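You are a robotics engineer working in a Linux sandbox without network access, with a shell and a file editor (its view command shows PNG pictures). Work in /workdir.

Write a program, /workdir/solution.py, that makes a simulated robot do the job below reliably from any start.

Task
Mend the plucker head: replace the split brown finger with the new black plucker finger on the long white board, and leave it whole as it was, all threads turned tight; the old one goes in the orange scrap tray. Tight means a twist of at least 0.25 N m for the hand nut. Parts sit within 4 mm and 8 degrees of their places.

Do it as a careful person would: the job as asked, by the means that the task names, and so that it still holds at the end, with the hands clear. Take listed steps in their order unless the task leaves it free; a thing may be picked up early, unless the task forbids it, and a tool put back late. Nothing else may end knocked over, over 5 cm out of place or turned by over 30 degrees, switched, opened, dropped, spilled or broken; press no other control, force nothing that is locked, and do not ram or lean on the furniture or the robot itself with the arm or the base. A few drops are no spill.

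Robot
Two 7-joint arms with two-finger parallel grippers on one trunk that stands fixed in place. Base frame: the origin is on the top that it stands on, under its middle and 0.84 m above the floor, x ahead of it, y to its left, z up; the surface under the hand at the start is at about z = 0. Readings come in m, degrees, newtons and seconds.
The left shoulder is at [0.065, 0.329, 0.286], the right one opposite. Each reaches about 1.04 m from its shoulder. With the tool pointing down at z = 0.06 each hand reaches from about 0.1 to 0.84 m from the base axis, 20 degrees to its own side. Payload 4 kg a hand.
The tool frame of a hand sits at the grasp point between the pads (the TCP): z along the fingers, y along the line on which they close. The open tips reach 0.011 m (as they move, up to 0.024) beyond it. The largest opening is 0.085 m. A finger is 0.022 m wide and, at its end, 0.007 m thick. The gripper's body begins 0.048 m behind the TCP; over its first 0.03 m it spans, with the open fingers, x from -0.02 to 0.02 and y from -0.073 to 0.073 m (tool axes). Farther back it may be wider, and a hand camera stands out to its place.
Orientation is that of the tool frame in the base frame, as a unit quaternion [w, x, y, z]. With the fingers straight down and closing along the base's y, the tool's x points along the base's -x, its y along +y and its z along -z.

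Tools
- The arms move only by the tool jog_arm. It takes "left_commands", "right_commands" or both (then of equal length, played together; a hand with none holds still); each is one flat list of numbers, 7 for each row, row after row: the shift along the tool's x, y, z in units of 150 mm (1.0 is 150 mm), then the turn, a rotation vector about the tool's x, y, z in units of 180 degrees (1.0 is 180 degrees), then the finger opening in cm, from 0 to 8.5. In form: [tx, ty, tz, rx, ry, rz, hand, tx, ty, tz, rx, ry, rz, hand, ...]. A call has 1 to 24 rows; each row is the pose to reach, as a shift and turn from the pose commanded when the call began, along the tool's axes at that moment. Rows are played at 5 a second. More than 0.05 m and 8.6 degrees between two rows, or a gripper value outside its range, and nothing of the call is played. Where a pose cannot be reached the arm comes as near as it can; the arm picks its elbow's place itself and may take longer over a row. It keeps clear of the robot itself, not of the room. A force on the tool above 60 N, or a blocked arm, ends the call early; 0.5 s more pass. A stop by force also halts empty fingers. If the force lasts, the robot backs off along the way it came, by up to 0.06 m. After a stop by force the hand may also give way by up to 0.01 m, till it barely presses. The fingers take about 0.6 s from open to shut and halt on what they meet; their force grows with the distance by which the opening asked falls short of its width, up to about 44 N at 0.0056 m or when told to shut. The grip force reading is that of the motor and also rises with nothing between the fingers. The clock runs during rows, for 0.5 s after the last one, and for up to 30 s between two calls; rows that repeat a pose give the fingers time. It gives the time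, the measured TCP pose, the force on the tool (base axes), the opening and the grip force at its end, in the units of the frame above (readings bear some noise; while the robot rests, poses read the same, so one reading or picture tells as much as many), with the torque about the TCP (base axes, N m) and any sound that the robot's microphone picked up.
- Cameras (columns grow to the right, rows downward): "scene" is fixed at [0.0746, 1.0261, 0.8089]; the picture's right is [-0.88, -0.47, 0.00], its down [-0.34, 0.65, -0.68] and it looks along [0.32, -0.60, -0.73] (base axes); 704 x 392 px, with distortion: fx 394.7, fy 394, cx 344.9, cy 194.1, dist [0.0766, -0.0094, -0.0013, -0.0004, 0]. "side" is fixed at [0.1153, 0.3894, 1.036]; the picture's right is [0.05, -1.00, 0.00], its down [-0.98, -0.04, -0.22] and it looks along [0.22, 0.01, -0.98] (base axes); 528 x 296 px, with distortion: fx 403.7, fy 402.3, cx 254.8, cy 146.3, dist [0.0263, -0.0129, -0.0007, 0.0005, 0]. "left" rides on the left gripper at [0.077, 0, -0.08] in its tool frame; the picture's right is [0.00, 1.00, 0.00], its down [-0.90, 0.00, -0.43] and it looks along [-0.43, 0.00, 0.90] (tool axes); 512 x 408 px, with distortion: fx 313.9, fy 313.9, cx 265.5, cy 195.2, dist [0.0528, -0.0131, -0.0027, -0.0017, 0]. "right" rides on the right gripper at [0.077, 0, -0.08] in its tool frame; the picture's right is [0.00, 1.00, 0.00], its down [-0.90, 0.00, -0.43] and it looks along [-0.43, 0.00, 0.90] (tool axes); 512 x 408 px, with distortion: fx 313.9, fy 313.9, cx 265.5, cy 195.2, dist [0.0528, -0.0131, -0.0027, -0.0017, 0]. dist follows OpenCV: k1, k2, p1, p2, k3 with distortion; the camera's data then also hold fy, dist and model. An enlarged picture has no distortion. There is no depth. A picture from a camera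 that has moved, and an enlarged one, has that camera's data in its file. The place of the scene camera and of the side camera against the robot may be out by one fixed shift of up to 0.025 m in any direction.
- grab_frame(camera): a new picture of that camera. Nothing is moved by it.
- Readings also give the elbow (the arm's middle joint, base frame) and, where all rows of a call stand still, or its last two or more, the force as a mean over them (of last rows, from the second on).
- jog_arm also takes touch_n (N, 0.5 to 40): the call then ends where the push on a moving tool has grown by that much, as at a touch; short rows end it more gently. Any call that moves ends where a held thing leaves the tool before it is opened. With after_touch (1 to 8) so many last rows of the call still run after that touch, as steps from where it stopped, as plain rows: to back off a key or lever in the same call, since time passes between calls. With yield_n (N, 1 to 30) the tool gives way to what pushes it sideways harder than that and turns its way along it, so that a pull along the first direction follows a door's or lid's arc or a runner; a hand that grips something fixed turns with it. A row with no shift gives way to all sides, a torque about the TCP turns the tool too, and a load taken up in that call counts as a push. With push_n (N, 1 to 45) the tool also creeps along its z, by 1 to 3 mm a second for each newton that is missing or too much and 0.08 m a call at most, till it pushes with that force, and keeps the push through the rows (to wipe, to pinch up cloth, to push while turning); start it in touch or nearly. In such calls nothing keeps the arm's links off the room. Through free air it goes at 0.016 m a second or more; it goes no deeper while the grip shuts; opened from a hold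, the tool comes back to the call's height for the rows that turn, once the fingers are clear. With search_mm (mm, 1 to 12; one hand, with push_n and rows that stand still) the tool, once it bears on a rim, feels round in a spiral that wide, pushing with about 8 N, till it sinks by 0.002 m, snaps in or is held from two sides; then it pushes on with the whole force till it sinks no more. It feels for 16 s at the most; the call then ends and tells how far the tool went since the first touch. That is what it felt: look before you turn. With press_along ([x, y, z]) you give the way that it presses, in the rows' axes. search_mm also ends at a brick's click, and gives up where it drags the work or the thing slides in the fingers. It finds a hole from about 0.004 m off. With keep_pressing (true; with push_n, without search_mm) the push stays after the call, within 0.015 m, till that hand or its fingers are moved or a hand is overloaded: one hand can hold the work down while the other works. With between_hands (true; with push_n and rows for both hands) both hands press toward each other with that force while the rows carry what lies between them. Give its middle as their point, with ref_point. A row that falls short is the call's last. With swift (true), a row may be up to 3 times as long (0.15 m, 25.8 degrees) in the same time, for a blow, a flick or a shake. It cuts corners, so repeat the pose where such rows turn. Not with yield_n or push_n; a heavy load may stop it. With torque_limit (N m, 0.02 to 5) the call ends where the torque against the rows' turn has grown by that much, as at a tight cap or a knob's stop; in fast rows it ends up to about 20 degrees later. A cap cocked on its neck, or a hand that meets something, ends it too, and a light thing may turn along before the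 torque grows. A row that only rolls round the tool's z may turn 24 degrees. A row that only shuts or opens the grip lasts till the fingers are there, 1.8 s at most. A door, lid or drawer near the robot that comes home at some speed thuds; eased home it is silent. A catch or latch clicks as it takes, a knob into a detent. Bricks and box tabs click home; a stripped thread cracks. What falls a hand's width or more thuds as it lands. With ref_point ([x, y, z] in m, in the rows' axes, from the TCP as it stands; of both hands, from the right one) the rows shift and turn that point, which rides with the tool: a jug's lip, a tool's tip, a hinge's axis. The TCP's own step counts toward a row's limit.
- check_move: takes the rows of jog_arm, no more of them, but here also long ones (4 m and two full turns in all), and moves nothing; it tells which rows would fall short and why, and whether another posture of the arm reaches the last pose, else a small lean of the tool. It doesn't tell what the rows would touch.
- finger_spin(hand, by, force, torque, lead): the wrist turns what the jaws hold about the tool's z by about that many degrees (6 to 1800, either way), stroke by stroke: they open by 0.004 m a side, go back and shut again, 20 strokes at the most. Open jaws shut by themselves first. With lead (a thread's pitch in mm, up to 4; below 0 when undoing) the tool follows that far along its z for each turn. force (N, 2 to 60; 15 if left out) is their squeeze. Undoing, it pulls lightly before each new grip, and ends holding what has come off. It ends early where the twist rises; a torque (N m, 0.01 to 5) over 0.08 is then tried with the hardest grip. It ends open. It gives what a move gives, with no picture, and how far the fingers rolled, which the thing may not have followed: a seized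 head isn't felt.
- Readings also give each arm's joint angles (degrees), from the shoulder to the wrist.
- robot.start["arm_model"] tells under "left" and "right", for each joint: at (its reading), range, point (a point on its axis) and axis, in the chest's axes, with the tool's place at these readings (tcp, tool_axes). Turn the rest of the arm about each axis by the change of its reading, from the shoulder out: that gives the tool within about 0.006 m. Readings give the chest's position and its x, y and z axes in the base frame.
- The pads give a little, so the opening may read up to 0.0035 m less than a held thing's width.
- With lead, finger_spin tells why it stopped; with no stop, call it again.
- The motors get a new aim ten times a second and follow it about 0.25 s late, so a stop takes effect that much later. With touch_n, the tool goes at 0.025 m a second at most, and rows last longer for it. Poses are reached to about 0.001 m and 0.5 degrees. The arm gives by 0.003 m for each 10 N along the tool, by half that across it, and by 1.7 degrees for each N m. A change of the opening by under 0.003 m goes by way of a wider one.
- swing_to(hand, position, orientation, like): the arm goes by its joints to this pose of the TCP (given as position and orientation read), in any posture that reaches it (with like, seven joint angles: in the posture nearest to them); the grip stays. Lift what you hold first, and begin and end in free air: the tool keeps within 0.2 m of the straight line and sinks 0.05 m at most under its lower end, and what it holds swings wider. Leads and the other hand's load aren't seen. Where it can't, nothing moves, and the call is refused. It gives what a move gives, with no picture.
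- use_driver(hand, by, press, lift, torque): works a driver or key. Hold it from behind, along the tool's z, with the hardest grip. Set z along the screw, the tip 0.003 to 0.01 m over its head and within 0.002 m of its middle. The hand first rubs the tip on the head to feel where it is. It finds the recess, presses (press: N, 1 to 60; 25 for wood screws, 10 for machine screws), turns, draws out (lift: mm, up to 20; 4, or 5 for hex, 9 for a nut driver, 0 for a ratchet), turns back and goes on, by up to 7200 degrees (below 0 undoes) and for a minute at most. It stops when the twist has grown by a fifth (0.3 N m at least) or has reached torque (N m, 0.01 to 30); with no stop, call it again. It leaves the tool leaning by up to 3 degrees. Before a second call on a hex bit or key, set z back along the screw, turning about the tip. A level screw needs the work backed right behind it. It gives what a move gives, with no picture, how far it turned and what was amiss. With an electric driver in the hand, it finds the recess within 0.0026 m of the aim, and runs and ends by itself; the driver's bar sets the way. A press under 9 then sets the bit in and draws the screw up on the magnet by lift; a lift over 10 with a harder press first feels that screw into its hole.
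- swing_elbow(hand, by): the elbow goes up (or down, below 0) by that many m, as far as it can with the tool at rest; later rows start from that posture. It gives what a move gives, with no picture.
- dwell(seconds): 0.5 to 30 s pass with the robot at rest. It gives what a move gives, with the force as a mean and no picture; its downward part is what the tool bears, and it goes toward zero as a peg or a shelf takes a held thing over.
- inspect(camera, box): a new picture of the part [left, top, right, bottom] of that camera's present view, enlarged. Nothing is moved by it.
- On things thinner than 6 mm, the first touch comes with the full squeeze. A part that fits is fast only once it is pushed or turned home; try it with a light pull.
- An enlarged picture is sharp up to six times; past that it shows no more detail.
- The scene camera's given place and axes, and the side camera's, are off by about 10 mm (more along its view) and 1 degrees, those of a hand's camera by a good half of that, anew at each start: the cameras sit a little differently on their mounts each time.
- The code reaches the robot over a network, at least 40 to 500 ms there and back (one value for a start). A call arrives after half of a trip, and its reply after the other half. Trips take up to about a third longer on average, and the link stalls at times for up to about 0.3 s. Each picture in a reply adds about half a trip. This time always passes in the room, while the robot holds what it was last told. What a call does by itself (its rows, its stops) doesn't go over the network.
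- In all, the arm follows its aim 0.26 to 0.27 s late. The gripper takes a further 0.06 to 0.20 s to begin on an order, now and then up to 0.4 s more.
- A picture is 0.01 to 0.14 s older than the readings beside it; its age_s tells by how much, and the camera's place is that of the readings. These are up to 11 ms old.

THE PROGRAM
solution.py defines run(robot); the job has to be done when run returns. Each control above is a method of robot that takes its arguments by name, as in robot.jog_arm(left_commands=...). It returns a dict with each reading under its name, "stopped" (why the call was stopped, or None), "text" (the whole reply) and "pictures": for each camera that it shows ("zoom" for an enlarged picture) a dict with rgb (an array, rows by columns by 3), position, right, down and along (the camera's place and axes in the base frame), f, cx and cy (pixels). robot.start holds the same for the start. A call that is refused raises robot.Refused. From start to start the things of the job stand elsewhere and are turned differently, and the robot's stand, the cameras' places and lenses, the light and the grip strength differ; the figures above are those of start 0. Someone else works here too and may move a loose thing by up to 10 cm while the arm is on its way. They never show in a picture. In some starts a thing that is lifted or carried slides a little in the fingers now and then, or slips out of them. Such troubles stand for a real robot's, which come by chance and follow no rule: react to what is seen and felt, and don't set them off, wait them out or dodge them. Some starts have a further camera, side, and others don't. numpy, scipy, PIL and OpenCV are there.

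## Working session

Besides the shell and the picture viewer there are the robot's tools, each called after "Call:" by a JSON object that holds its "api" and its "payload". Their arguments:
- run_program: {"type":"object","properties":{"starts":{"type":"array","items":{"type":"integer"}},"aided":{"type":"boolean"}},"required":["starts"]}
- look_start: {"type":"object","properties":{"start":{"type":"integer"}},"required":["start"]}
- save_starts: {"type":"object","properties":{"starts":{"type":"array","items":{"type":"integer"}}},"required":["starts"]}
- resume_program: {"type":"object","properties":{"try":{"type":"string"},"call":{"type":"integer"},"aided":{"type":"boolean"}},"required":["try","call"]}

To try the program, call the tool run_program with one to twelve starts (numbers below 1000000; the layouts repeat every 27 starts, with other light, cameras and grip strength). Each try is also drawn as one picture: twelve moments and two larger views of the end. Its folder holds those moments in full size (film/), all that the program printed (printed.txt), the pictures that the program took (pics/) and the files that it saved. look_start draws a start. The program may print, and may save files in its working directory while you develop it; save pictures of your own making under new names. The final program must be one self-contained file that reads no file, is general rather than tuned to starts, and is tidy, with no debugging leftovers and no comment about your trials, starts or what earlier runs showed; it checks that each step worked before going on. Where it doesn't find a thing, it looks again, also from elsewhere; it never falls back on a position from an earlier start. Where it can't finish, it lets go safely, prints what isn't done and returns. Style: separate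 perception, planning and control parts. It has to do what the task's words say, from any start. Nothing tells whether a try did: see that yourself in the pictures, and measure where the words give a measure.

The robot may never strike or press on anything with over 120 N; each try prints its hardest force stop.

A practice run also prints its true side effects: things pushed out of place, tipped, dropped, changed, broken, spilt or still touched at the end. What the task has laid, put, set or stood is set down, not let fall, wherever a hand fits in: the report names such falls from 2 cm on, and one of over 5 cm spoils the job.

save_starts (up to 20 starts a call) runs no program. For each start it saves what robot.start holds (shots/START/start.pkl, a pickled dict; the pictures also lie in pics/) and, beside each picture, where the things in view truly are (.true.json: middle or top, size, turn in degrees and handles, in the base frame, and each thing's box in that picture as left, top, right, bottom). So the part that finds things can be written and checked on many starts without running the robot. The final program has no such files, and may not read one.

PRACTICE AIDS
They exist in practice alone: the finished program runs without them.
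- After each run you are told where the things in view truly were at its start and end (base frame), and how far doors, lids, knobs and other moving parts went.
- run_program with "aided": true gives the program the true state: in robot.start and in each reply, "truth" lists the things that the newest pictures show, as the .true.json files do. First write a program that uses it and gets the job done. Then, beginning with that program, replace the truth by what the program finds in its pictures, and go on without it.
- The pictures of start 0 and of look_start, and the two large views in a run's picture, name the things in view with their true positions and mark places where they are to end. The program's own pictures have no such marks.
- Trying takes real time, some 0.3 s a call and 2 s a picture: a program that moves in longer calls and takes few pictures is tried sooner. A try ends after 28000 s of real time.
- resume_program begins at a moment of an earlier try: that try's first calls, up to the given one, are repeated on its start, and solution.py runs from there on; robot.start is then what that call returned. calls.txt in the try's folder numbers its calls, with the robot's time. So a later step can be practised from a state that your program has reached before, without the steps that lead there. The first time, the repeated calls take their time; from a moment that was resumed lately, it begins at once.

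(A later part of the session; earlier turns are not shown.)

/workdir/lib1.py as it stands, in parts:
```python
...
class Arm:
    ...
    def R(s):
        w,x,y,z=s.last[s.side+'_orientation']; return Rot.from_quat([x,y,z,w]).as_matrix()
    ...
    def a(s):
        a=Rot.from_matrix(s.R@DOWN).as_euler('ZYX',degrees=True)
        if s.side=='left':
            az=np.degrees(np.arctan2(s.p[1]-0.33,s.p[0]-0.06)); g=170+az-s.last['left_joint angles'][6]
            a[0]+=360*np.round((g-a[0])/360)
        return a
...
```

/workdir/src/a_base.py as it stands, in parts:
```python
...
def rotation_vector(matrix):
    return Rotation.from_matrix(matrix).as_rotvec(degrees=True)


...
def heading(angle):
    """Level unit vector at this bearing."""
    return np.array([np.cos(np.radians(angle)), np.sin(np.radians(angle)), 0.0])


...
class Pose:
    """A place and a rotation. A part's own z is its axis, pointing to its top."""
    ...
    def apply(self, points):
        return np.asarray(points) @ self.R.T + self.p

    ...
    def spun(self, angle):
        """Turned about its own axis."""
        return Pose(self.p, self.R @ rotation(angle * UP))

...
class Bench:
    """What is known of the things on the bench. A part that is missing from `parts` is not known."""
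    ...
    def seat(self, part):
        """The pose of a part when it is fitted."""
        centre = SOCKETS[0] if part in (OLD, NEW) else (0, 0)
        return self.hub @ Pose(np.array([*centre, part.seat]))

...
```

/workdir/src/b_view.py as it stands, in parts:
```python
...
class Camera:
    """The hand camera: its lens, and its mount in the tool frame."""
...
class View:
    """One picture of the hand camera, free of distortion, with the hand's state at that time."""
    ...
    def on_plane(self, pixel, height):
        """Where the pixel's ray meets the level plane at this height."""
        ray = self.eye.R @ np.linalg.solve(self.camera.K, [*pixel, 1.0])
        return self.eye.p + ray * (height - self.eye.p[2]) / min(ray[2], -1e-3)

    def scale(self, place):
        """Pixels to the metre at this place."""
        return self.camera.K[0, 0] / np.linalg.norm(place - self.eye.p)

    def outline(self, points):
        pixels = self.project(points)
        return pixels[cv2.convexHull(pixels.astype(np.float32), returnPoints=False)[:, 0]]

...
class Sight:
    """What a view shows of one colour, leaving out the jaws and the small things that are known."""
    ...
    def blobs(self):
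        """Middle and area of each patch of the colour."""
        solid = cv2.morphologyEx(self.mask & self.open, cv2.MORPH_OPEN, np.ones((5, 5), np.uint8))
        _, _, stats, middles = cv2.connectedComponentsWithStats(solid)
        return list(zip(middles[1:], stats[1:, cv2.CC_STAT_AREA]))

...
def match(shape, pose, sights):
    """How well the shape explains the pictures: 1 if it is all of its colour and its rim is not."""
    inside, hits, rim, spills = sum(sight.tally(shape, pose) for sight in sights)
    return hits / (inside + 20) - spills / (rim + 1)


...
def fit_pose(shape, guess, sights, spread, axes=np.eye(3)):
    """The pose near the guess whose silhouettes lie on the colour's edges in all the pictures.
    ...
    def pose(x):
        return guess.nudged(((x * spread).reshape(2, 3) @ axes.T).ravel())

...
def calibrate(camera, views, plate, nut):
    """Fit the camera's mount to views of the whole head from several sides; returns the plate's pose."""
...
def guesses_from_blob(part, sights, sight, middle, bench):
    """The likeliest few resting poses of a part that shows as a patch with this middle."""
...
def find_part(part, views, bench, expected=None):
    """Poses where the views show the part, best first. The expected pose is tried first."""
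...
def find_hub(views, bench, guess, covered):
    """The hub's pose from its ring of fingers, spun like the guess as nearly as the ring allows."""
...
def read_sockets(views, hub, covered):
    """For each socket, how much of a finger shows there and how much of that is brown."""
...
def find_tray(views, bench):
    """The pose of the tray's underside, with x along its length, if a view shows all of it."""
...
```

```bash
cd /workdir; cat src/d_arm.py src/e_job.py
```

```text
# ======================================================================================
# Control: moving the arm, and the things it does by feel
# ======================================================================================

MOST_ROWS = 24
TIGHTENING_TORQUE = 0.45    # N m; the job asks for at least 0.25


class Arm:
    """One arm, moved in stances of the base frame."""

    def __init__(self, robot, side):
        self.robot, self.side, self.reading = robot, side, robot.start
        self.opening = min(self.width, WIDE_OPEN)
        self.load = None    # the part that should be in the jaws

    def _read(self, name):
        return np.array(self.reading[f"{self.side}_{name}"])

    @property
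    def width(self):
        return float(self._read("gripper_width"))

    @property
    def tool(self):
        w, x, y, z = self._read("orientation")
        return Pose(self._read("position"), Rotation.from_quat([x, y, z, w]).as_matrix())

    @property
    def joints(self):
        return self._read("joint angles")

    @property
    def stance(self):
        joints, outwards = self.joints, bearing(self._read("position") - [0, self.robot.start["arm_model"][self.side]["point"][1][1], 0])
        return stance_of(self.tool, outwards - joints[6] - joints[4] * np.cos(np.radians(joints[5])))

    @property
    def posture(self):
        return Posture(self.stance, self.joints)

    def picture(self):
        return self.robot.grab_frame(camera=self.side)["pictures"][self.side]["rgb"]

    def _call(self, tool, **arguments):
        """Use one of the robot's tools; returns why it stopped early, if it did."""
        try:
            self.reading = getattr(self.robot, tool)(**arguments)
        except self.robot.Refused as refusal:
            raise Setback(f"{tool} was refused: {refusal}") from refusal
        stopped = self.reading["stopped"] or ""
        if self.load and (self.width < 0.6 * self.load.width or "left the tool" in stopped):
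            part, self.load = self.load, None
            raise Setback(f"the {part.name} slipped out of the jaws")
        return stopped

    def _play(self, stances, **options):
        here, rows = self.tool.inverse(), []
        for stance in stances:
            row = here @ pose_of(stance)
            rows += [*row.p / 0.15, *rotation_vector(row.R) / 180, 100 * self.opening]
        return self._call("jog_arm", **{f"{self.side}_commands": [float(number) for number in rows]}, **options)

    def move(self, goal, step=0.035, **limits):
        """Go straight to the stance. With a limit on force or torque, returns whether that ended the move."""
        while True:
            stances = blend(self.stance, goal, step)
            stopped = self._play(stances[:MOST_ROWS], **limits)
            if stopped and limits and "blocked" not in stopped:
                return True
            if stopped or np.linalg.norm(self.tool.p - stances[:MOST_ROWS][-1][:3]) > 0.012:
                raise Setback(stopped or "the arm fell short")
            if len(stances) <= MOST_ROWS:
                return False

    def settle(self, goal):
        """Take out the small error that a move leaves."""
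        for _ in range(3):
            if np.linalg.norm(goal[:3] - self.tool.p) > 0.0008:
                self.move(self.stance + 0.85 * (goal - self.stance))

    def feel(self, height, force):
        """Go slowly up or down to the height; returns whether something was met on the way."""
        return self.move(raised(self.stance, height - self.tool.p[2]), step=0.004, touch_n=force)

    def grip(self, opening):
        self.opening = opening
        self._play([self.stance])

    def let_go(self):
        self.load = None
        self.grip(min(self.width + JAW_GAP, WIDE_OPEN))

    def swing(self, tool, joints):
        x, y, z, w = Rotation.from_matrix(tool.R).as_quat().tolist()
        stopped = self._call("swing_to", hand=self.side, position=tool.p.tolist(), orientation=[w, x, y, z],
                             like=joints.tolist())
        if stopped:
            raise Setback(stopped)

    def _downwards(self):
        return (self.tool.R.T @ -UP).tolist()

    def feel_for_hole(self):
        """Press the held part down and circle with it till it sinks in."""
        self._play([self.stance] * 2, push_n=8, search_mm=4, press_along=self._downwards())

    def held_fast(self):
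        """Whether what the jaws hold resists a light pull."""
        return self.move(raised(self.stance, 0.006), step=0.0015, touch_n=7)

    def _spin(self, by, **options):
        """Turn the nut along its thread, stroke by stroke; the jaws are open afterwards unless it came off."""
        self.load = None
        stopped = self._call("finger_spin", hand=self.side, by=by, lead=float(np.sign(by)) * 1000 * THREAD_PITCH,
                             force=25, **options)
        self.opening = 0.0 if "still held" in stopped else self.width
        return stopped

    def unscrew(self, seat_height):
        """Undo the nut between the shut jaws till it comes away. seat_height is the TCP's when it is tight."""
        for _ in range(7):
            if not self.held_fast():
                return
            loose = self.tool.p[2] > seat_height + 0.003
            self._spin(-1800, **({"torque": 0.3} if loose else {}))
            self.grip(0)
            self.load = NUT
        raise Setback("the nut does not come off")

    def start_thread(self):
        """Turn the held nut on the stud's end, pressing lightly, till its thread has caught."""
        for _ in range(3):
            start = self.stance
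            for _ in range(2):
                self._play(blend(self.stance, self.stance - [0, 0, 0, 0, 0, 90], 1), push_n=5, torque_limit=0.3)
            if self.held_fast():
                return
            self.feel(start[2] - 0.002, 3)
            self.let_go()
            self.move(start)
            self.grip(0)
            self.load = NUT
        raise Setback("the nut's thread does not catch")

    def tighten(self):
        """Run the nut down till the twist has risen to the tightening torque."""
        for _ in range(7):
            if "rose to the torque" in self._spin(1800, torque=TIGHTENING_TORQUE):
                return
        raise Setback("the nut does not come tight")


# ======================================================================================
# The job: look, choose a step, do it, and look again
# ======================================================================================

MOST_STEPS = 30


class Job:
    def __init__(self, robot):
        self.robot, self.arm, self.bench = robot, Arm(robot, "left"), Bench()
        self.camera = Camera(robot.start["pictures"]["left"], self.arm.tool)
        self.planner = Planner(robot.start, self.bench)
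        self.grip = None        # pose of the held part in the tool frame
        self.last_seen = {}     # where to look first for a part whose pose is not known

    # ---- Getting about

    def body(self):
        return self.planner.body(max(self.arm.width, self.arm.opening), self.arm.load, self.grip)

    def travel(self, stances):
        """Go through free air to the first of the stances that can be reached, or clear above it."""
        for stance in stances:
            way = self.planner.route(self.arm.posture, stance, self.body())[0]
            if way:
                for waypoint in way:
                    if waypoint is way[-1] or np.abs((waypoint - self.arm.stance) / [1, 1, 1, 500, 500, 500]).max() > 0.004:
                        self.arm.move(waypoint)
                return True
        return False

    def go_home(self):
        """Rise, draw back from the shelf and unwind the arm."""
        self.arm.move(raised(self.arm.stance, max(0.23 - self.arm.tool.p[2], 0)))
        self.arm.move(self.arm.stance - [np.clip(self.planner.arm.wrist(self.arm.tool)[0] - 0.31, 0, 0.06), 0, 0, 0, 0, 0])
        self.arm.swing(self.planner.arm.forward(HOME_JOINTS)[0], HOME_JOINTS)

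    def park_idle_arm(self):
        """Draw the right hand back to its own side."""
        idle = Arm(self.robot, "right")
        idle.move(np.r_[0.30, min(idle.tool.p[1], -0.22), max(idle.tool.p[2], 0.33), idle.stance[3:]])

    # ---- Looking

    def look(self):
        return View(self.camera, self.arm.picture(), self.arm.tool, self.arm.width)

    def look_at(self, target, distance, angles):
        """Views of the target, one for each (turn, leans, aside) that the arm can reach."""
        if not self.arm.load:
            self.arm.opening = WIDE_OPEN
        return [self.look() for angle in angles
                if self.travel(self.planner.viewpoints(self.camera.mount, target, distance, *angle))]

    def look_closely(self, target, distance=0.22):
        """Two views of the target from its two sides."""
        return self.look_at(target, distance, [(0, (8, 20, 32, 44, -8, -20), aside) for aside in (-0.25, 0.25)])

    def look_over_bench(self, wide=False):
        """Views along the board; wide ones take in the counter before and behind it."""
        self.go_home()
        targets = [(0.38, y) for y in (0.12, 0.33, 0.54, 0.75)]
        if wide:
            targets = [(0.5, y) for y in (0.05, 0.3, 0.55, 0.8)] + [(0.24, y) for y in (0.8, 0.55, 0.3, 0.05)]
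        return [view for x, y in targets for view in self.look_at(
            np.array([x, y, 0]), 0.36, [(-0.6 * self.planner.arm.outwards([x, y, 0]), (24, 10, 36, 0), 0)])]

    def survey(self):
        """Look over the bench for the tray, for free room, and for parts that are not where they were."""
        views = self.look_over_bench()
        self.bench.tray = find_tray(views, self.bench) or self.bench.tray
        self.bench.room = measure_room(views, self.bench.level)
        for part, pose in list(self.bench.parts.items()):
            if not self.bench.lies_on(part, HUB) and not self.bench.in_tray(part):
                if match(part, pose, [Sight(view, part.colour, self.bench.things(but=[part])) for view in views]) < 0.4:
                    self.forget(part)
        return views

    def find_head(self):
        """Find the whole head and its split finger, and fit the camera's mount on the way."""
        for wide in (False, True):
            views = self.look_over_bench(wide)
            plates = [pose for view in views for pose in find_part(PLATE, [view], self.bench)]
            if plates:
                break
        else:
            raise Setback("the plucker head is not in sight")
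        plate = self.bench.parts.get(PLATE) or plates[0]
        close = self.look_at(plate.p, 0.25, [(-80, (-12, 0), 0), (-40, (15,), 0), (0, (0, 10), 0), (40, (15,), 0),
                                             (80, (-12, 0), 0)])
        plate = calibrate(self.camera, views + close, Pose(plate.p), Pose(plate.p + (NUT.seat - PLATE.seat) * UP))
        hub = find_hub(close, self.bench, Pose(plate.p - PLATE.seat * UP), covered=True)
        if hub is None:
            raise Setback("the head's fingers are not in sight")
        self.bench.hub = hub.spun(45 * np.argmax(read_sockets(close, hub, covered=True)[1]))
        self.bench.parts.update({part: self.bench.seat(part) for part in (OLD, PLATE, NUT)})
        self.bench.tray = find_tray(views, self.bench)
        self.bench.room = measure_room(views, self.bench.level)
        return views

    def check_head(self):
        """Look at the head again: where it stands, that its sound fingers are in, and what is on it."""
        bench = self.bench
        views = self.look_closely(bench.hub.p + 0.05 * UP, 0.25)
        covered = any(bench.lies_on(PLATE, HUB) and pose.tilt < 8 for part, pose in bench.parts.items() if part is PLATE)
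        hub = find_hub(views, bench, bench.hub, covered)
        if hub is None:
            raise Setback("the head is not where it was")
        shift = hub @ bench.hub.inverse()
        on_head = [part for part in (PLATE, NUT, OLD, NEW) if bench.lies_on(part, HUB)]
        bench.hub = hub
        bench.parts.update({part: shift @ bench.parts[part] for part in on_head})
        for part in on_head:
            if not (part in (OLD, NEW) and bench.fitted(part) and bench.lies_on(PLATE, HUB)):
                self.spot(part, views, bench.parts[part]) or self.forget(part)
        if read_sockets(views, hub, covered)[0][1:].min() < 0.3:
            raise Setback("a sound finger is not to be seen in its socket")

    def forget(self, part):
        self.last_seen[part] = self.bench.parts.pop(part)

    def spot(self, part, views, expected):
        """Note the part's pose if the views show it; returns that pose."""
        found = find_part(part, views, self.bench, expected)
        if found:
            self.bench.parts[part] = nut_way_up(found[0], views, expected) if part is NUT else found[0]
            return self.bench.parts[part]
        return None

    def locate(self, part, views=None):
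        """Find a part exactly: where it was last, else in the views given or all over the bench."""
        def guesses():
            if part in self.last_seen:
                yield self.last_seen[part]
            for wide in (False, True):
                seen = views if views and not wide else self.look_over_bench(wide)
                yield from find_part(part, seen, self.bench)[:3]

        if part in self.bench.parts:
            self.forget(part)
        for guess in guesses():
            for _ in range(2):
                close = self.look_closely(guess.p, 0.2 + 0.6 * part.radius)
                if part is OLD:
                    self.bench.tray = find_tray(close, self.bench) or self.bench.tray
                pose = self.spot(part, close, guess) if len(close) > 1 else None
                if pose is None:
                    break
                if level_distance(pose.p, guess.p) < 0.04:
                    return
                self.forget(part)
                guess = pose
        raise Setback(f"the {part.name} is not to be found")

    def look_at_grip(self):
        self.grip = check_grip(self.arm.load, self.grip, self.look(), self.bench) or self.grip

    # ---- Handling

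    def grasp(self, part, stance):
        """Come down over the part, make sure that it is still there, and shut the jaws on it."""
        arm, pose = self.arm, self.bench.parts[part]
        arm.opening = part.width + JAW_GAP
        if not self.travel([stance]):
            raise Setback(f"there is no way to the {part.name}")
        arm.settle(raised(stance, arm.tool.p[2] - stance[2]))
        if match(part, pose, [Sight(self.look(), part.colour, self.bench.things(but=[part]))]) < 0.45:
            raise Setback(f"the {part.name} is not where it was")
        self.planner.missed.append(stance)
        if not arm.feel(stance[2], 3):
            arm.settle(stance)
        elif arm.tool.p[2] < stance[2] + 0.004:
            arm.settle(raised(stance, arm.tool.p[2] + 0.0015 - stance[2]))
        else:
            raise Setback(f"the hand met something on its way down to the {part.name}")
        arm.grip(0)
        if abs(arm.width - part.width) > 0.005:
            raise Setback(f"the jaws did not close on the {part.name} as they should")
        self.planner.missed.pop()
        self.grip = arm.tool.inverse() @ pose
        self.grip.p[1] = 0
        arm.load = part
        self.forget(part)

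    def lift(self, entry):
        """Raise the held part clear of everything, with care for as far as it slides in its seat."""
        if entry and self.arm.feel(self.arm.tool.p[2] + entry, 10):
            part = self.arm.load
            self.arm.let_go()
            raise Setback(f"the {part.name} is stuck")
        self.travel([self.arm.stance])
        self.look_at_grip()

    def bring(self, goals):
        """Carry the held part till it is clear above the first goal that can be reached; returns the stance there."""
        end = self.planner.placing(self.arm.posture, self.arm.load, self.grip, goals)
        if end is None or not self.travel([end.stance]):
            raise Setback(f"there is no way to set the {self.arm.load.name} down")
        return end.stance

    def release(self):
        part = self.arm.load
        self.last_seen[part] = self.arm.tool @ self.grip
        self.arm.let_go()
        self.bench.parts[part] = self.last_seen[part]
        self.travel([self.arm.stance])

    def set_down(self, goals):
        """Lower the held part till it touches, and let go of it."""
        stance = self.bring(goals)
        if not self.arm.feel(stance[2] - 0.025, 3):
            raise Setback(f"the {self.arm.load.name} did not come to rest")
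        self.release()

    def insert(self, entry, depth):
        """Slide the held part down towards its seat till only `depth` is left of the way."""
        arm, part = self.arm, self.arm.load
        for _ in range(3):
            self.bring([self.bench.seat(part)])
            self.look_at_grip()
            if part is NUT:
                self.grip = Pose(self.grip.p, FINGERS_DOWN) if self.grip.tilt > 172 else self.grip
            stance = self.bring([self.bench.seat(part)])
            arm.settle(raised(stance, entry + 0.006))
            met = arm.feel(stance[2] + depth - 0.008, 4)
            if met and arm.tool.p[2] > stance[2] + depth + 0.003:
                arm.feel_for_hole()
            if met and arm.tool.p[2] < stance[2] + depth + 0.004:
                return
            self.lift(stance[2] + entry + 0.004 - arm.tool.p[2])
        raise Setback(f"the {part.name} does not go in")

    def seat_held_part(self):
        """Put the held part where the job wants it."""
        part = self.arm.load
        if part is OLD:
            views = self.look_at(self.bench.tray.p, 0.3, [(0, (8, 20, 0), 0)])
            self.bench.tray = find_tray(views, self.bench) or self.bench.tray
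            self.set_down(self.planner.places(OLD))
        elif part is NUT:
            self.insert(part.entry, THREAD_LENGTH)
            self.arm.start_thread()
            self.tighten_nut()
        else:
            self.insert(part.entry, 0)
            self.release()

    def tighten_nut(self):
        self.arm.tighten()
        self.bench.tight = True
        self.bench.parts[NUT] = self.bench.seat(NUT)
        self.travel([self.arm.stance])

    def move_part(self, part, where):
        """Take a part to where it should go, or else to a rest from which the next hold will get it there."""
        bench, planner = self.bench, self.planner
        on_stud, on_head = part is NUT and bench.fitted(NUT, above=0.02), bench.lies_on(part, HUB)
        choices = [(planner.places, {NUT: 0, OLD: 180}.get(part, 35))] if where is IN_PLACE else []
        for goals_of, slant in choices + [(planner.upright_rests, 60), (planner.lying_rests, 180)]:
            stance = planner.grasping(self.arm.posture, part, goals_of(part), 0 if on_stud else slant)
            if stance is not None:
                break
        else:
            planner.missed.clear()
            if part is NUT and bench.fitted(PLATE) and not on_stud:
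                return self.move_part(PLATE, ASIDE)
            raise Setback(f"there is no way to take hold of the {part.name}")
        self.grasp(part, stance)
        if on_stud:
            bench.tight = False
            if where is IN_PLACE and self.arm.held_fast():
                return self.tighten_nut()
            self.arm.unscrew((bench.seat(NUT) @ self.grip.inverse()).p[2])
        self.lift(part.entry if on_head else 0)
        if goals_of == planner.places:
            self.seat_held_part()
        else:
            self.set_down(goals_of(part))

    # ---- The whole

    def recover(self):
        """After a setback: set down what is still held, and get the hand clear."""
        if self.arm.load:
            try:
                part = self.arm.load
                self.set_down(self.planner.upright_rests(part) + self.planner.lying_rests(part))
            except Setback:
                if self.arm.load:
                    self.arm.feel(self.bench.level, 3)
                    self.release()
        else:
            self.arm.let_go()
        self.go_home()

    def take_stock(self, part):
        """Bring what is known up to date after this part was handled."""
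        views = None
        if self.bench.hub is None:
            views = self.find_head()
        elif part is None or part is NUT and self.bench.fitted(PLATE) and not self.bench.fitted(NEW):
            views = self.survey()
        if part in self.bench.parts and not self.bench.lies_on(part, HUB):
            self.locate(part)
        self.check_head()
        for other in (PLATE, NUT, NEW, OLD):
            if other not in self.bench.parts:
                self.locate(other, views)
        if self.bench.tray is None:
            self.bench.tray = find_tray(self.look_over_bench(wide=True), self.bench)
            if self.bench.tray is None:
                raise Setback("the scrap tray is not in sight")

    def undone(self):
        """What the job still lacks."""
        bench = self.bench
        if bench.hub is None or bench.tray is None:
            return ["the head and the tray are not both found"]
        return [text for done, text in ((bench.in_tray(OLD), "the split finger is not in the tray"),
                                        (bench.fitted(NEW), "the new finger is not fitted"),
                                        (bench.fitted(PLATE), "the plate is not on"),
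                                        (bench.fitted(NUT) and bench.tight, "the nut is not tight")) if not done]

    def run(self):
        self.park_idle_arm()
        part, trouble = None, False
        for _ in range(MOST_STEPS):
            try:
                if trouble:
                    self.recover()
                self.take_stock(None if trouble else part)
                trouble, step = False, next_step(self.bench)
                if step is None:
                    break
                part, where = step
                print(f"Putting the {part.name} {where}.")
                if not self.bench.lies_on(part, HUB):
                    self.locate(part)
                self.move_part(part, where)
            except Setback as setback:
                print(f"Setback: {setback}.")
                trouble = True
        try:
            self.recover()
        except Setback as setback:
            print(f"The hand could not be drawn clear: {setback}.")
        lacking = self.undone()
        print("Not done: " + "; ".join(lacking) + "." if lacking else "The plucker head is mended.")


def run(robot):
    Job(robot).run()
```

```bash
cd /workdir; cat dev.py; echo ------; cat summ.py; echo -----; cat tile.py mont.py; echo ----; ls runs tmp shots | head -150; ls runs/010_start0 runs/012_start15 shots/0
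```

```text
import pickle,glob,sys,time
for f in sorted(glob.glob('/workdir/src/[a-z]_*.py')): exec(compile(open(f).read(),f,'exec'))
np.set_printoptions(suppress=True,precision=2,linewidth=200)
s_,c_=np.sin(np.radians(25.5)),np.cos(np.radians(25.5))
MOUNT0=Pose(np.array([0.077,0,-0.08]),np.array([[0,1,0],[-c_,0,-s_],[-s_,0,c_]]).T)
def mkview(d,mount=MOUNT0,key='pic'):
    return View(d[key],Pose(d['p'],d['R']),d.get('w',0.085),mount)
def draw(v,items,scale=1):
    im=np.clip(v.image*200,0,255).astype(np.uint8); im=cv2.resize(im,None,fx=scale,fy=scale,interpolation=cv2.INTER_CUBIC)
    for pieces,col in items:
        for pc in pieces: cv2.polylines(im,[np.round(((v.outline(pc)+0.5)*scale-0.5)*8).astype(np.int32)],True,col,1,cv2.LINE_AA,3)
    return im
def pcs(shape,pose): return [pose.apply(p) for p in list(shape.pieces)+list(shape.holes)]
def classimg(v):
    im=np.full((*v.size,3),200,np.uint8)
    for k,c in dict(black=(0,0,0),blue=(0,0,255),red=(255,0,0),brown=(120,80,0),orange=(255,160,0)).items(): im[v.classes[k]]=c
    im[v.classes['brown']&v.classes['orange']]=(200,0,200)
    return im
def sheet(ims,c,name='tmp/a.png'):
    ims=[cv2.resize(i,ims[0].shape[1::-1]) for i in ims]
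    while len(ims)%c: ims.append(ims[0]*0)
    cv2.imwrite(name,np.vstack([np.hstack(ims[i:i+c]) for i in range(0,len(ims),c)])[:,:,::-1])
------
import pickle, json, glob, numpy as np, sys
from PIL import Image, ImageDraw
for s in range(27):
    d=pickle.load(open(f'shots/{s}/start.pkl','rb'))
    th={}
    for f in glob.glob(f'shots/{s}/pics/*.true.json'):
        for t in json.load(open(f))['things']:
            th[(t['name'],tuple(t.get('centre',t.get('top',[]))))]=t
    print('---',s,list(d['pictures']),d['left_position'],d['right_position'],d['chest position'], d['left_orientation'])
    nb=0
    for (n,c),t in sorted(th.items()):
        if n=='black plucker finger' and abs(t['foot_top_z'][0]-0.029)<0.003: nb+=1; continue
        print('   ',n,c,t.get('size'),t.get('yaw'),t.get('foot_top_z'))
    print('    nb',nb)
-----
import sys
from PIL import Image, ImageDraw
out=sys.argv[1]; cols=int(sys.argv[2]); fs=sys.argv[3:]
ims=[Image.open(f).convert('RGB') for f in fs]
w,h=max(i.size[0] for i in ims),max(i.size[1] for i in ims)
M=Image.new('RGB',(w*cols,h*((len(ims)+cols-1)//cols)))
for i,(im,f) in enumerate(zip(ims,fs)):
    ImageDraw.Draw(im).text((4,4),f.split('/')[-1],fill=(255,0,255)); M.paste(im,((i%cols)*w,(i//cols)*h))
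M.save(out); print(M.size)
import pickle, numpy as np, sys
from PIL import Image, ImageDraw
cam=sys.argv[1]; ss=[int(a) for a in sys.argv[3:]]; cols=3
ims=[]
for s in ss:
    d=pickle.load(open(f'shots/{s}/start.pkl','rb'))
    if cam not in d['pictures']: continue
    im=Image.fromarray(d['pictures'][cam]['rgb']); ImageDraw.Draw(im).text((4,4),str(s),fill=(255,0,0)); ims.append(im)
w,h=max(i.size[0] for i in ims),max(i.size[1] for i in ims)
M=Image.new('RGB',(w*cols,h*((len(ims)+cols-1)//cols)))
for i,im in enumerate(ims): M.paste(im,((i%cols)*w,(i//cols)*h))
M.save(sys.argv[2])
----
runs:
003_start0
004_start0
005_start0
006_start0
007_start0
008_start0
009_start1
009_start5
010_start0
010_start1
010_start13
010_start2
010_start3
010_start5
010_start7
010_start9
011_start0
012_start0
012_start15
012_start23
012_start4
012_start6
012_start8
013_start15

shots:
0
1
10
11
12
13
14
15
16
17
18
19
2
20
21
22
23
24
25
26
27
3
38
4
45
5
5012
6
7
8
9
999

tmp:
a.png
c0.py
c1.py
c2.py
k1.py
m1.png
m1.py
m2.png
m2.py
m3.png
m4.png
mounts.pkl
runs/010_start0:
calls.txt
film.png
out.pkl
printed.txt
solution.py

runs/012_start15:
calls.txt
film
film.png
log.txt
out.pkl
pics
printed.txt
solution.py

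shots/0:
pics
start.pkl
```

```bash
cd /workdir; cat solution.py | tail -150; ls old old/*
```

```text
import numpy as np, cv2, pickle, time
from scipy.spatial.transform import Rotation as Rot
np.set_printoptions(suppress=True,precision=4,linewidth=200)
DOWN=np.array([[-1.,0,0],[0,1,0],[0,0,-1]])
T0=time.time()
LOG=open('log.txt','w')
def log(*a):
    print(*a,file=LOG); LOG.flush()
def rot(a): return Rot.from_euler('ZYX',a,degrees=True).as_matrix()@DOWN
class Halt(Exception): pass
class Arm:
    def __init__(s,robot,side):
        s.robot=robot; s.side=side; s.last=robot.start; s.grip=min(8.5,robot.start[side+'_gripper_width']*100)
        s.reset()
    def reset(s): s.cp,s.ca=s.p,s.a
    @property
    def p(s): return np.array(s.last[s.side+'_position'])
    @property
    def R(s):
        w,x,y,z=s.last[s.side+'_orientation']; return Rot.from_quat([x,y,z,w]).as_matrix()
    @property
    def a(s):
        a=Rot.from_matrix(s.R@DOWN).as_euler('ZYX',degrees=True)
        if s.side=='left':
            az=np.degrees(np.arctan2(s.p[1]-0.33,s.p[0]-0.06)); g=170+az-s.last['left_joint angles'][6]
            a[0]+=360*np.round((g-a[0])/360)
        return a
    @property
    def F(s): return np.array(s.last.get(s.side+'_mean force',s.last[s.side+'_ft_force']))
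    @property
    def w(s): return s.last[s.side+'_gripper_width']
    def play(s,poses,g,**kw):
        R=rot(s.ca)
        rows=[[*(R.T@(np.array(p)-s.cp)/0.15),*(Rot.from_matrix(R.T@rot(a)).as_rotvec(degrees=True)/180),g] for p,a in poses]
        s.last=s.robot.jog_arm(**{s.side+'_commands':[float(v) for r in rows for v in r]},**kw); s.grip=g
        if s.last['stopped'] or 'push_n' in kw or 'yield_n' in kw:
            s.cp=s.p
            if np.abs(poses[-1][1]-s.ca).max()>0.5 or 'yield_n' in kw: s.ca=s.a
        else: s.cp,s.ca=np.array(poses[-1][0]),np.array(poses[-1][1])
        return s.last
    def go(s,p,yaw=None,pitch=0,step=0.04,turn=7.5,grip=None,**kw):
        p=np.array(p,float); a1=np.array([s.ca[0] if yaw is None else yaw,pitch,0.]); g=s.grip if grip is None else grip
        for _ in range(5):
            p0,a0=s.cp,s.ca
            n=int(max(1,np.ceil(np.linalg.norm(p-p0)/step),np.ceil(np.linalg.norm(a1-a0)/turn)))
            r=s.play([(p0+(p-p0)*k/n,a0+(a1-a0)*k/n) for k in range(1,min(n,24)+1)],g,**kw)
            if n<=24 or r['stopped']: break
        s.log('go',np.round(p,4),a1[:2].round(1),kw or '')
        if not kw and (r['stopped'] or np.linalg.norm(s.p-p)>0.012): raise Halt(r['stopped'] or 'short')
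        return r
    def hand(s,w,n=1,**kw):
        r=s.play([(s.cp,s.ca)]*n,w,**kw); s.log('hand',w,kw or ''); return r
    def call(s,name,**kw):
        s.last=getattr(s.robot,name)(hand=s.side,**kw); s.reset(); s.log(name,kw if name!='swing_to' else ''); return s.last
    def elbow(s):
        if abs(s.last['left_joint angles'][2])>15:
            cp,ca=s.cp,s.ca; s.call('swing_elbow',by=0.3); s.cp,s.ca=cp,ca; s.log('elbow')
    def log(s,*a):
        r=s.last; k=s.side
        log(*a,'| t',r['t'],'p',r[k+'_position'],'e',((s.p-s.cp)*1000).round(1),'ea',(s.a-s.ca).round(1),'F',s.F.round(1),'M',r[k+'_moment'],'w',s.w,'gf',r[k+'_finger_force'],'J',[int(j) for j in r.get(k+'_joint angles')],(r['stopped'] or '')[:60], extra(r)[:150])
def extra(r): return r['text'].split('chest axes')[-1].split('\n',1)[1].replace('\n',' / ') if '\n' in r['text'].split('chest axes')[-1] else ''
def save(name,obj): pickle.dump(obj,open(name+'.pkl','wb'))
def project(pic,P):
    d=np.array(P)-pic['position']; z=d@pic['along']
    return np.array([pic['cx']+pic['f']*(d@pic['right'])/z, pic['cy']+pic.get('fy',pic['f'])*(d@pic['down'])/z])
def zoom(robot,cam,P,half,pic=None):
    pic=pic or (robot.grab_frame(camera=cam)['pictures'][cam])
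    u,v=project(pic,P); h,w=pic['rgb'].shape[:2]
    hv=half*h/w
    u=np.clip(u,half,w-half); v=np.clip(v,hv,h-hv)
    return robot.inspect(camera=cam,box=[int(u-half),int(v-hv),int(u+half),int(v+hv)])['pictures']['zoom']
from scipy.optimize import least_squares
class Kin:
    def __init__(s,start,side):
        m=start['arm_model'][side]; c=np.array(start['chest position'])
        s.at=np.array(m['at']); s.pt=np.array(m['point'])+c; s.ax=np.array(m['axis']); s.ax/=np.linalg.norm(s.ax,axis=1)[:,None]
        s.tcp=np.array(m['tcp'])+c; s.R0=np.array(m['tool_axes']).T; s.range=np.array(m['range'])
    def fk(s,q):
        R=np.eye(3); t=np.zeros(3); pts=[]; axs=[]
        for i in range(7):
            pts.append(R@s.pt[i]+t); axs.append(R@s.ax[i])
            Q=Rot.from_rotvec(s.ax[i]*np.radians(q[i]-s.at[i])).as_matrix()
            t=t+R@(s.pt[i]-Q@s.pt[i]); R=R@Q
        return R@s.tcp+t,R@s.R0,np.array(pts),np.array(axs)
    def ik(s,p,R,q0,w=(0,0,1,0,0,0,0)):
        q0=np.array(q0,float); w=np.array(w)+0.01
        def f(q):
            P,Q,_,_=s.fk(q)
            return np.r_[(P-p)*1000,Rot.from_matrix(Q@R.T).as_rotvec(degrees=True)*5,(q-q0)*w*0.02]
        return least_squares(f,q0).x
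def run(robot):
    try: job(robot)
    except Halt as e: print('HALT',e)
def T(r,n='hand nut'):
    return [(t['centre'],t['yaw'],t['tilt']) for t in r['truth'] if t['name'] in (n,'plucker hub')]
def job(robot):
    L=Arm(robot,'left'); L.grip=0; L.cp=np.array([0.37,0.33,0.14]); L.ca=np.array([180.,0,0])
    rng=np.random.default_rng(0)
    for k in range(5):
        L.go([0.33+rng.uniform(-.03,.03),0.33+rng.uniform(-.15,.15),0.15],180+rng.uniform(-30,30))
        G=np.array([0.37,0.33,0.145]); L.go(G,180)
        for i in range(4):
            e=L.p-G; L.play([(L.cp-e*0.8,L.ca)],0); log('   corr',((L.p-G)*1000).round(1),((L.cp-G)*1000).round(1))
        L.play([(L.cp+[0,0,-0.003*j],L.ca) for j in (1,2,3)],0); log('   down',((L.p-G)*1000).round(1))
    G=np.array([0.3695,0.330,0.136])
    for i in range(4):
        e=L.p-G; L.play([(L.cp-e*0.8,L.ca)],0); log('   corr',((L.p-G)*1000).round(1),T(L.last))
    L.go(L.cp+[0,0,-0.018],step=0.003,touch_n=3); log(T(L.last))
    L.hand(0,2,push_n=8,search_mm=4); log(L.last['stopped'],extra(L.last),T(L.last))
    for k in range(2):
        a=L.ca.copy(); L.play([(L.cp,a-[7.5*j,0,0]) for j in range(1,13)],0,push_n=5,torque_limit=0.3); L.log('turn'); log(T(L.last))
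    p0=L.cp.copy(); L.play([(p0+[0,0,0.001*j],L.ca) for j in range(1,5)],0,touch_n=4); L.log('pull'); log(T(L.last))
    if not L.last['stopped']: return
    for k in range(5):
        r=L.call('finger_spin',by=1800,lead=1.5,force=20,torque=0.4); log(r['stopped'],extra(r),T(r))
        if r['stopped']: break
    L.hand(0); 
    a=L.ca.copy(); L.play([(L.cp,a-[1*j,0,0]) for j in range(1,13)],0,torque_limit=0.35); L.log('tight'); log(T(L.last))
    L.hand(0,3); log(T(L.last))
    L.hand(5.5)
    L.go([*L.p[:2],0.15]); L.go([0.32,0.33,0.25],180)
old:
src0

old/src0:
a_base.py
b_view.py
```

```bash
cd /workdir; cat > /tmp/i.py <<'E'
import pickle,glob,numpy as np
for f in sorted(glob.glob('runs/*/out.pkl')):
    try: d=pickle.load(open(f,'rb'))
    except Exception as e: print(f,e); continue
    if isinstance(d,list): print(f,len(d),[ (x.get('tag')) if isinstance(x,dict) else '?' for x in d][:40])
    else: print(f,type(d),list(d)[:10])
d=pickle.load(open('runs/010_start0/out.pkl','rb'))
print(d[0].keys()); print({k:v for k,v in d[0]['pic'].items() if k!='rgb'}); 
for t in d[0]['truth']: print(t)
print(pickle.load(open('tmp/mounts.pkl','rb')) if 0 else '')
E
python3 /tmp/i.py; cat tmp/c2.py | head -40
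```

```text
runs/003_start0/out.pkl <class 'dict'> ['a', 'b', 'b1', 'c', 'c1', 'd', 'd1']
runs/004_start0/out.pkl <class 'dict'> ['m1', 'f1', 'f2', 'n1', 'n2']
runs/005_start0/out.pkl <class 'dict'> ['n1']
runs/006_start0/out.pkl <class 'dict'> ['a', 'b', 'c', 'd', 'e', 'f', 'g']
runs/007_start0/out.pkl <class 'dict'> ['c', 'g1', 'd', 'e', 'f', 'g', 'h', 'i', 'j']
runs/010_start0/out.pkl 15 ['cal', 'cal', 'cal', 'cal', 'cal', 'survey', 'pre', 'at', 'shut', 'held', 'held', 'held', 'held', 'held', 'held']
runs/010_start1/out.pkl 15 ['cal', 'cal', 'cal', 'cal', 'cal', 'survey', 'pre', 'at', 'shut', 'held', 'held', 'held', 'held', 'held', 'held']
runs/010_start13/out.pkl 15 ['cal', 'cal', 'cal', 'cal', 'cal', 'survey', 'pre', 'at', 'shut', 'held', 'held', 'held', 'held', 'held', 'held']
runs/010_start2/out.pkl 15 ['cal', 'cal', 'cal', 'cal', 'cal', 'survey', 'pre', 'at', 'shut', 'held', 'held', 'held', 'held', 'held', 'held']
runs/010_start3/out.pkl 15 ['cal', 'cal', 'cal', 'cal', 'cal', 'survey', 'pre', 'at', 'shut', 'held', 'held', 'held', 'held', 'held', 'held']
runs/010_start5/out.pkl 15 ['cal', 'cal', 'cal', 'cal', 'cal', 'survey', 'pre', 'at', 'shut', 'held', 'held', 'held', 'held', 'held', 'held']
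runs/010_start7/out.pkl 15 ['cal', 'cal', 'cal', 'cal', 'cal', 'survey', 'pre', 'at', 'shut', 'held', 'held', 'held', 'held', 'held', 'held']
runs/010_start9/out.pkl 15 ['cal', 'cal', 'cal', 'cal', 'cal', 'survey', 'pre', 'at', 'shut', 'held', 'held', 'held', 'held', 'held', 'held']
runs/011_start0/out.pkl 25 ['survey', 'survey', 'nut pre', 'nut held', 'nut held', 'nut down', 'plate pre', 'plate held', 'plate held', 'plate down', 'bare', 'brown pre', 'brown held', 'tray', 'brown down', 'survey', 'spare pre', 'spare pre', 'spare held', 'over socket', 'in socket', 'inserted', 'plate pre', 'plate held', 'plate over']
runs/012_start0/out.pkl 4 ['survey', 'survey', 'nut pre', 'nut held']
runs/012_start15/out.pkl 33 ['survey', 'survey', 'nut pre', 'nut held', 'nut held', 'nut down', 'plate pre', 'plate held', 'plate held', 'plate down', 'bare', 'brown pre', 'brown held', 'tray', 'brown down', 'survey', 'spare pre', 'spare held', 'over socket', 'in socket', 'inserted', 'plate pre', 'plate held', 'plate over', 'plate over', 'plate on', 'plate on', 'nut pre', 'nut held', 'nut over', 'nut over', 'nut on', 'end']
runs/012_start23/out.pkl 4 ['survey', 'survey', 'nut pre', 'nut held']
runs/012_start4/out.pkl 4 ['survey', 'survey', 'nut pre', 'nut held']
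runs/012_start6/out.pkl 4 ['survey', 'survey', 'nut pre', 'nut held']
runs/012_start8/out.pkl 4 ['survey', 'survey', 'nut pre', 'nut held']
dict_keys(['tag', 'pic', 'truth', 'p', 'R'])
{'position': array([0.3201, 0.3223, 0.3201]), 'right': array([-1.    ,  0.0023,  0.0047]), 'down': array([0.0041, 0.9019, 0.4319]), 'along': array([-0.0032,  0.4319, -0.9019]), 'f': 313.9, 'cx': 265.5, 'cy': 195.2, 'fy': 313.9, 'dist': array([ 0.0528, -0.0131, -0.0027, -0.0017,  0.    ]), 'model': 'radial', 'age_s': 0.043}
{'name': 'black plucker finger', 'centre': [0.396, 0.267, 0.064], 'size': [0.026, 0.026, 0.07], 'yaw': -90.0, 'tilt': 0, 'foot_top_z': [0.029, 0.099]}
{'name': 'black plucker finger', 'centre': [0.433, 0.304, 0.064], 'size': [0.026, 0.026, 0.07], 'yaw': -90.0, 'tilt': 0, 'foot_top_z': [0.029, 0.099]}
{'name': 'black plucker finger', 'centre': [0.433, 0.356, 0.064], 'size': [0.026, 0.026, 0.07], 'yaw': -90.0, 'tilt': 0, 'foot_top_z': [0.029, 0.099]}
{'name': 'black plucker finger', 'centre': [0.396, 0.393, 0.064], 'size': [0.026, 0.026, 0.07], 'yaw': -90.0, 'tilt': 0, 'foot_top_z': [0.029, 0.099]}
{'name': 'black plucker finger', 'centre': [0.344, 0.393, 0.064], 'size': [0.026, 0.026, 0.07], 'yaw': -90.0, 'tilt': 0, 'foot_top_z': [0.029, 0.099]}
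{'name': 'black plucker finger', 'centre': [0.299, 0.186, 0.049], 'size': [0.026, 0.026, 0.07], 'yaw': -97.0, 'tilt': 0, 'foot_top_z': [0.014, 0.084]}
{'name': 'black plucker finger', 'centre': [0.307, 0.304, 0.064], 'size': [0.026, 0.026, 0.07], 'yaw': -90.0, 'tilt': 0, 'foot_top_z': [0.029, 0.099]}
{'name': 'black plucker finger', 'centre': [0.344, 0.267, 0.064], 'size': [0.026, 0.026, 0.07], 'yaw': -90.0, 'tilt': 0, 'foot_top_z': [0.029, 0.099]}
{'name': 'finger plate', 'centre': [0.37, 0.33, 0.069], 'size': [0.184, 0.184, 0.04], 'yaw': -90.0, 'tilt': 0, 'foot_top_z': [0.049, 0.089]}
{'name': 'hand nut', 'centre': [0.37, 0.33, 0.1], 'size': [0.042, 0.04, 0.022], 'yaw': -90.0, 'tilt': 0, 'foot_top_z': [0.089, 0.111]}
{'name': 'split brown finger', 'centre': [0.307, 0.356, 0.064], 'size': [0.026, 0.026, 0.07], 'yaw': -90.0, 'tilt': 0, 'foot_top_z': [0.029, 0.099]}
{'name': 'plucker scrap', 'top': [0.34, 0.77, 0.018], 'size': [0.164, 0.124], 'yaw': -90.0}
{'name': 'plucker hub', 'centre': [0.37, 0.33, 0.061], 'size': [0.19, 0.19, 0.093], 'yaw': -90.0, 'tilt': 0, 'foot_top_z': [0.014, 0.107]}
{'name': 'long white board', 'centre': [0.33, 0.47, 0.014], 'size': [0.88, 0.3, 0.028], 'yaw': -90.0, 'tilt': 0, 'foot_top_z': [0.0, 0.028]}
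{'name': 'tomato', 'centre': [0.27, -0.18, 0.029], 'size': [0.066, 0.066, 0.05], 'yaw': 0.0, 'tilt': 0, 'foot_top_z': [0.004, 0.054]}
{'name': 'steel pan', 'centre': [0.32, -0.27, 0.05], 'size': [0.325, 0.265, 0.1], 'yaw': -90.0, 'tilt': 0, 'foot_top_z': [0.0, 0.1]}

exec(open('dev.py').read())
M={k:Pose(*v) for k,v in pickle.load(open('tmp/mounts.pkl','rb')).items()}
PL0=Shape('p','blue',PLATE.sections)
f='runs/012_start15/out.pkl'; o=pickle.load(open(f,'rb'))
V=[mkview(o[i]) for i in (0,1,2,3,5)]
m,_=calibrate(V[:3]+V[4:],MOUNT0,[(PL0,Pose(np.array([.37,.33,.069])))]); print((m.p-MOUNT0.p)*1000,_[0].p*1000); M[f]=m
def stat(name,v,mask):
    px=v.image[mask]
    if len(px)<10: return
    h,s,val=cv2.cvtColor(px[None],cv2.COLOR_RGB2HSV)[0].T; st=(val-px.min(1))/(val+0.05)
    if name=='nut': h=wrap(h)
    print(f'{name:8s} hue',np.percentile(h,[5,25,50,75,95]).round(),'str',np.percentile(st,[5,25,50,75,95]),'val',np.percentile(val,[5,25,50,75,95]))
er=lambda m: cv2.erode(m.astype(np.uint8),np.ones((3,3))).astype(bool)
CONE=Shape('c','x',[(0.0,0.0085,0.035,0.006)])
for f in M:
    o=pickle.load(open(f,'rb')); print(f)
    for i in ((3,) if '010' in f else (10,11,12,14)):
        v=mkview(o[i],M[f])
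        for t in o[i]['truth']:
            if 'centre' not in t: continue
            P=Pose(np.array(t['centre']))
            if t['name']=='split brown finger': stat('brown',v,er(v.silhouette(CONE,P)))
            if t['name']=='hand nut': stat('nut',v,er(v.silhouette(NUT,P)))
        stat('black',v,er(v.silhouette(CONE,Pose(np.array([0.396,0.267,0.064])))|v.silhouette(CONE,Pose(np.array([0.396,0.393,0.064])))))
    v=mkview(o[0 if '010' in f else 14],M[f]); stat('tray',v,er(v.classes['orange']))
ims=[]
o=pickle.load(open('runs/012_start15/out.pkl','rb'))
for i,k in ((1,'pic'),(5,'pic'),(14,'pic'),(12,'pic'),(12,'zoom'),(18,'zoom'),(3,'zoom'),(10,'pic')):
    v=mkview(o[i],m,k); it=[([v.tool.apply(p) for p in jaw_pieces(v.width)],(255,0,255))]
    for t in o[i]['truth']:
        sh={'split brown finger':OLD,'black plucker finger':NEW,'hand nut':NUT}.get(t['name'])
        if sh and k=='pic': it.append((pcs(sh,Pose(np.array(t['centre']))),(0,255,0)))
    ims+=[draw(v,it),classimg(v)]
sheet(ims,4)
```

```bash
cd /workdir; cat > dev.py <<'E'
import pickle,glob,sys,time
for f in sorted(glob.glob('/workdir/src/[a-e]_*.py')): exec(compile(open(f).read(),f,'exec'))
np.set_printoptions(suppress=True,precision=2,linewidth=200)
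def mkcam(d):
    return Camera(d['pic'],Pose(d['p'],d['R']))
def mkview(cam,d):
    return View(cam,d['pic']['rgb'],Pose(d['p'],d['R']),d.get('w',0.085))
def draw(v,items,scale=1):
    im=np.clip(v.image*200,0,255).astype(np.uint8); im=cv2.resize(im,None,fx=scale,fy=scale,interpolation=cv2.INTER_CUBIC)
    for pieces,col in items:
        for pc in pieces: cv2.polylines(im,[np.round(((v.outline(pc)+0.5)*scale-0.5)*8).astype(np.int32)],True,col,1,cv2.LINE_AA,3)
    return im
def pcs(shape,pose): return [pose.apply(p) for p in list(shape.pieces)+list(shape.holes)]
def classimg(v):
    im=np.full((*v.camera.size,3),170,np.uint8)
    for k,c in dict(bare=(255,255,255),finger=(0,150,0),black=(0,0,0),blue=(0,0,255),red=(255,0,0),brown=(120,80,0),orange=(255,160,0)).items(): im[v.classes[k]]=c
    im[v.classes['brown']&v.classes['black']]=(200,0,200)
    im[~v.open]=im[~v.open]//2+np.array([0,100,100],np.uint8)
    return im
def sheet(ims,c,name='tmp/a.png'):
    ims=[cv2.resize(i,ims[0].shape[1::-1]) for i in ims]
    while len(ims)%c: ims.append(ims[0]*0)
    cv2.imwrite(name,np.vstack([np.hstack(ims[i:i+c]) for i in range(0,len(ims),c)])[:,:,::-1])
NAMES={'split brown finger':OLD,'black plucker finger':NEW,'hand nut':NUT,'finger plate':PLATE,'plucker hub':HUB}
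def truth_of(tr,part):
    c=[t for t in tr if NAMES.get(t['name']) is part]
    if part is NEW:
        hub=np.array([0.37,0.33]); ring=[hub+0.068*heading(22.5+45*k)[:2] for k in range(8) if k!=3]
        c=[t for t in c if min(np.hypot(*(np.array(t['centre'][:2])-r)) for r in ring)>0.012]
    return c[0] if c else None
E
cat > tmp/p1.py <<'E'
exec(open('dev.py').read())
for s in (0,1,2,3,5,7,9,13):
    o=pickle.load(open(f'runs/010_start{s}/out.pkl','rb'))
    cam=mkcam(o[0]); m0=cam.mount
    t=time.time()
    V=[mkview(cam,d) for d in o[:6]]
    t1=time.time()
    b=Bench()
    plates=[[p.p*1000 for p in find_part(PLATE,[v],b)] for v in V]
    t2=time.time()
    print(s,'plates',[np.round(p).tolist() for p in plates])
    p=find_part(PLATE,[V[0]],b)[0]
    plate=calibrate(cam,V,Pose(p.p),Pose(p.p+(NUT.seat-PLATE.seat)*UP))
    t3=time.time()
    hub=find_hub(V[:5],b,Pose(plate.p-PLATE.seat*UP),True)
    t4=time.time()
    rs=read_sockets(V[:5],hub,True)
    b.hub=hub.spun(45*np.argmax(rs[1]))
    b.parts.update({part:b.seat(part) for part in (OLD,PLATE,NUT)})
    t5=time.time()
    new=find_part(NEW,V,b)
    t6=time.time()
    tray=find_tray(V,b)
    print('  mount',(cam.mount.p-m0.p)*1000,rotation_vector(cam.mount.R@m0.R.T),'plate',plate.p*1000,'hub',b.hub.p*1000,round(b.hub.spin,1))
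    print('  sockets',rs[0],rs[1])
    print('  new',[(n.p*1000,n.tilt) for n in new],truth_of(o[0]['truth'],NEW),'tray',tray and (tray.p,tray.spin))
    print('  times',np.diff([t,t1,t2,t3,t4,t5,t6]))
E
python3 tmp/p1.py
```

```text
0 plates [[[375.0, 330.0, 64.0]], [], [[371.0, 334.0, 65.0]], [[369.0, 334.0, 65.0]], [], [[370.0, 334.0, 64.0]]]
  mount [ 1.79  3.19 -5.88] [-0.26 -0.4   0.18] plate [370.01 330.13  70.13] hub [369.89 330.11  11.71] 157.4
  sockets [0.83 0.83 0.79 0.7  0.85 0.8  0.76 0.81] [0.   0.   0.   0.   0.73 0.   0.   0.  ]
  new [(array([298.28, 185.32,  46.55]), np.float64(0.0))] {'name': 'black plucker finger', 'centre': [0.299, 0.186, 0.049], 'size': [0.026, 0.026, 0.07], 'yaw': -97.0, 'tilt': 0, 'foot_top_z': [0.014, 0.084]} tray None
  times [ 0.41  3.42  1.27  1.89  0.07 11.29]
1 plates [[], [], [[369.0, 336.0, 59.0]], [[367.0, 333.0, 58.0]], [], [[368.0, 333.0, 58.0]]]Traceback (most recent call last):
  File "/workdir/tmp/p1.py", line 12, in <module>
    p=find_part(PLATE,[V[0]],b)[0]
      ~~~~~~~~~~~~~~~~~~~~~~~~~^^^
IndexError: list index out of range
```

```bash
cd /workdir; cat > tmp/p2.py <<'E'
exec(open('dev.py').read())
s=int(sys.argv[1])
o=pickle.load(open(f'runs/010_start{s}/out.pkl','rb'))
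cam=mkcam(o[0]); V=[mkview(cam,d) for d in o[:6]]
ims=[]
b=Bench()
for v in V:
    sights=[Sight(v,'blue')]
    out=[]
    for m,a in sights[0].blobs():
        place=v.on_plane(m,0.044); size=a/(np.pi*(PLATE.radius*v.scale(place))**2)
        g=guesses_from_blob(PLATE,sights,sights[0],m,b) if size>0.1 else []
        fits=[fit_pose(PLATE,x,sights,[0.033]*3+[5]*3) for x in g]
        print(m,a,round(size,2),[(x.p*1000,round(match(PLATE,x,sights),2)) for x in fits])
        out+=fits[:1]
    print()
    ims+=[draw(v,[(pcs(PLATE,x),(255,255,0)) for x in out]),classimg(v)]
sheet(ims,4)
E
python3 tmp/p2.py 1
```

```text
[208.35  77.54] 21726 0.66 [(array([368.51, 333.72,  91.4 ]), np.float64(0.45)), (array([375.81, 357.68,  95.55]), np.float64(0.3)), (array([378.29, 339.62, 105.41]), np.float64(0.45))]
[25.99 41.36] 1397 0.06 []
[ 31.33 181.49] 3091 0.17 []
[ 86.69 250.9 ] 356 0.02 []

[251.1  134.05] 31762 0.72 [(array([388.15, 305.46, 106.7 ]), np.float64(0.27)), (array([388.95, 306.01, 110.98]), np.float64(0.19)), (array([383.06, 305.82, 100.46]), np.float64(0.18))]
[ 44.9  124.69] 6070 0.2 []
[ 56.25 261.69] 3748 0.18 []

[239.93  89.18] 37755 0.59 [(array([368.16, 316.49,  61.7 ]), np.float64(0.47)), (array([374.05, 330.3 ,  57.2 ]), np.float64(0.52)), (array([369.11, 335.66,  58.62]), np.float64(0.68))]
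[245.88 207.76] 1346 0.03 []

[262.37 101.64] 33818 0.74 [(array([367.34, 333.  ,  57.95]), np.float64(0.72)), (array([367.41, 333.17,  57.9 ]), np.float64(0.72)), (array([377.93, 330.34,  55.51]), np.float64(0.26))]

[288.55 115.97] 35514 0.58 [(array([389.4 , 353.48,  76.9 ]), np.float64(0.25)), (array([384.92, 355.84,  78.68]), np.float64(0.28)), (array([382.14, 361.12,  89.41]), np.float64(0.22))]
[491.57 117.38] 1315 0.03 []
[246.24 235.11] 1218 0.03 []
[315.01 241.53] 805 0.02 []

[262.39  70.12] 18659 0.72 [(array([368.21, 333.13,  58.07]), np.float64(0.72)), (array([368.13, 332.94,  58.05]), np.float64(0.72)), (array([341.7 , 337.17,  46.61]), np.float64(0.18))]
```

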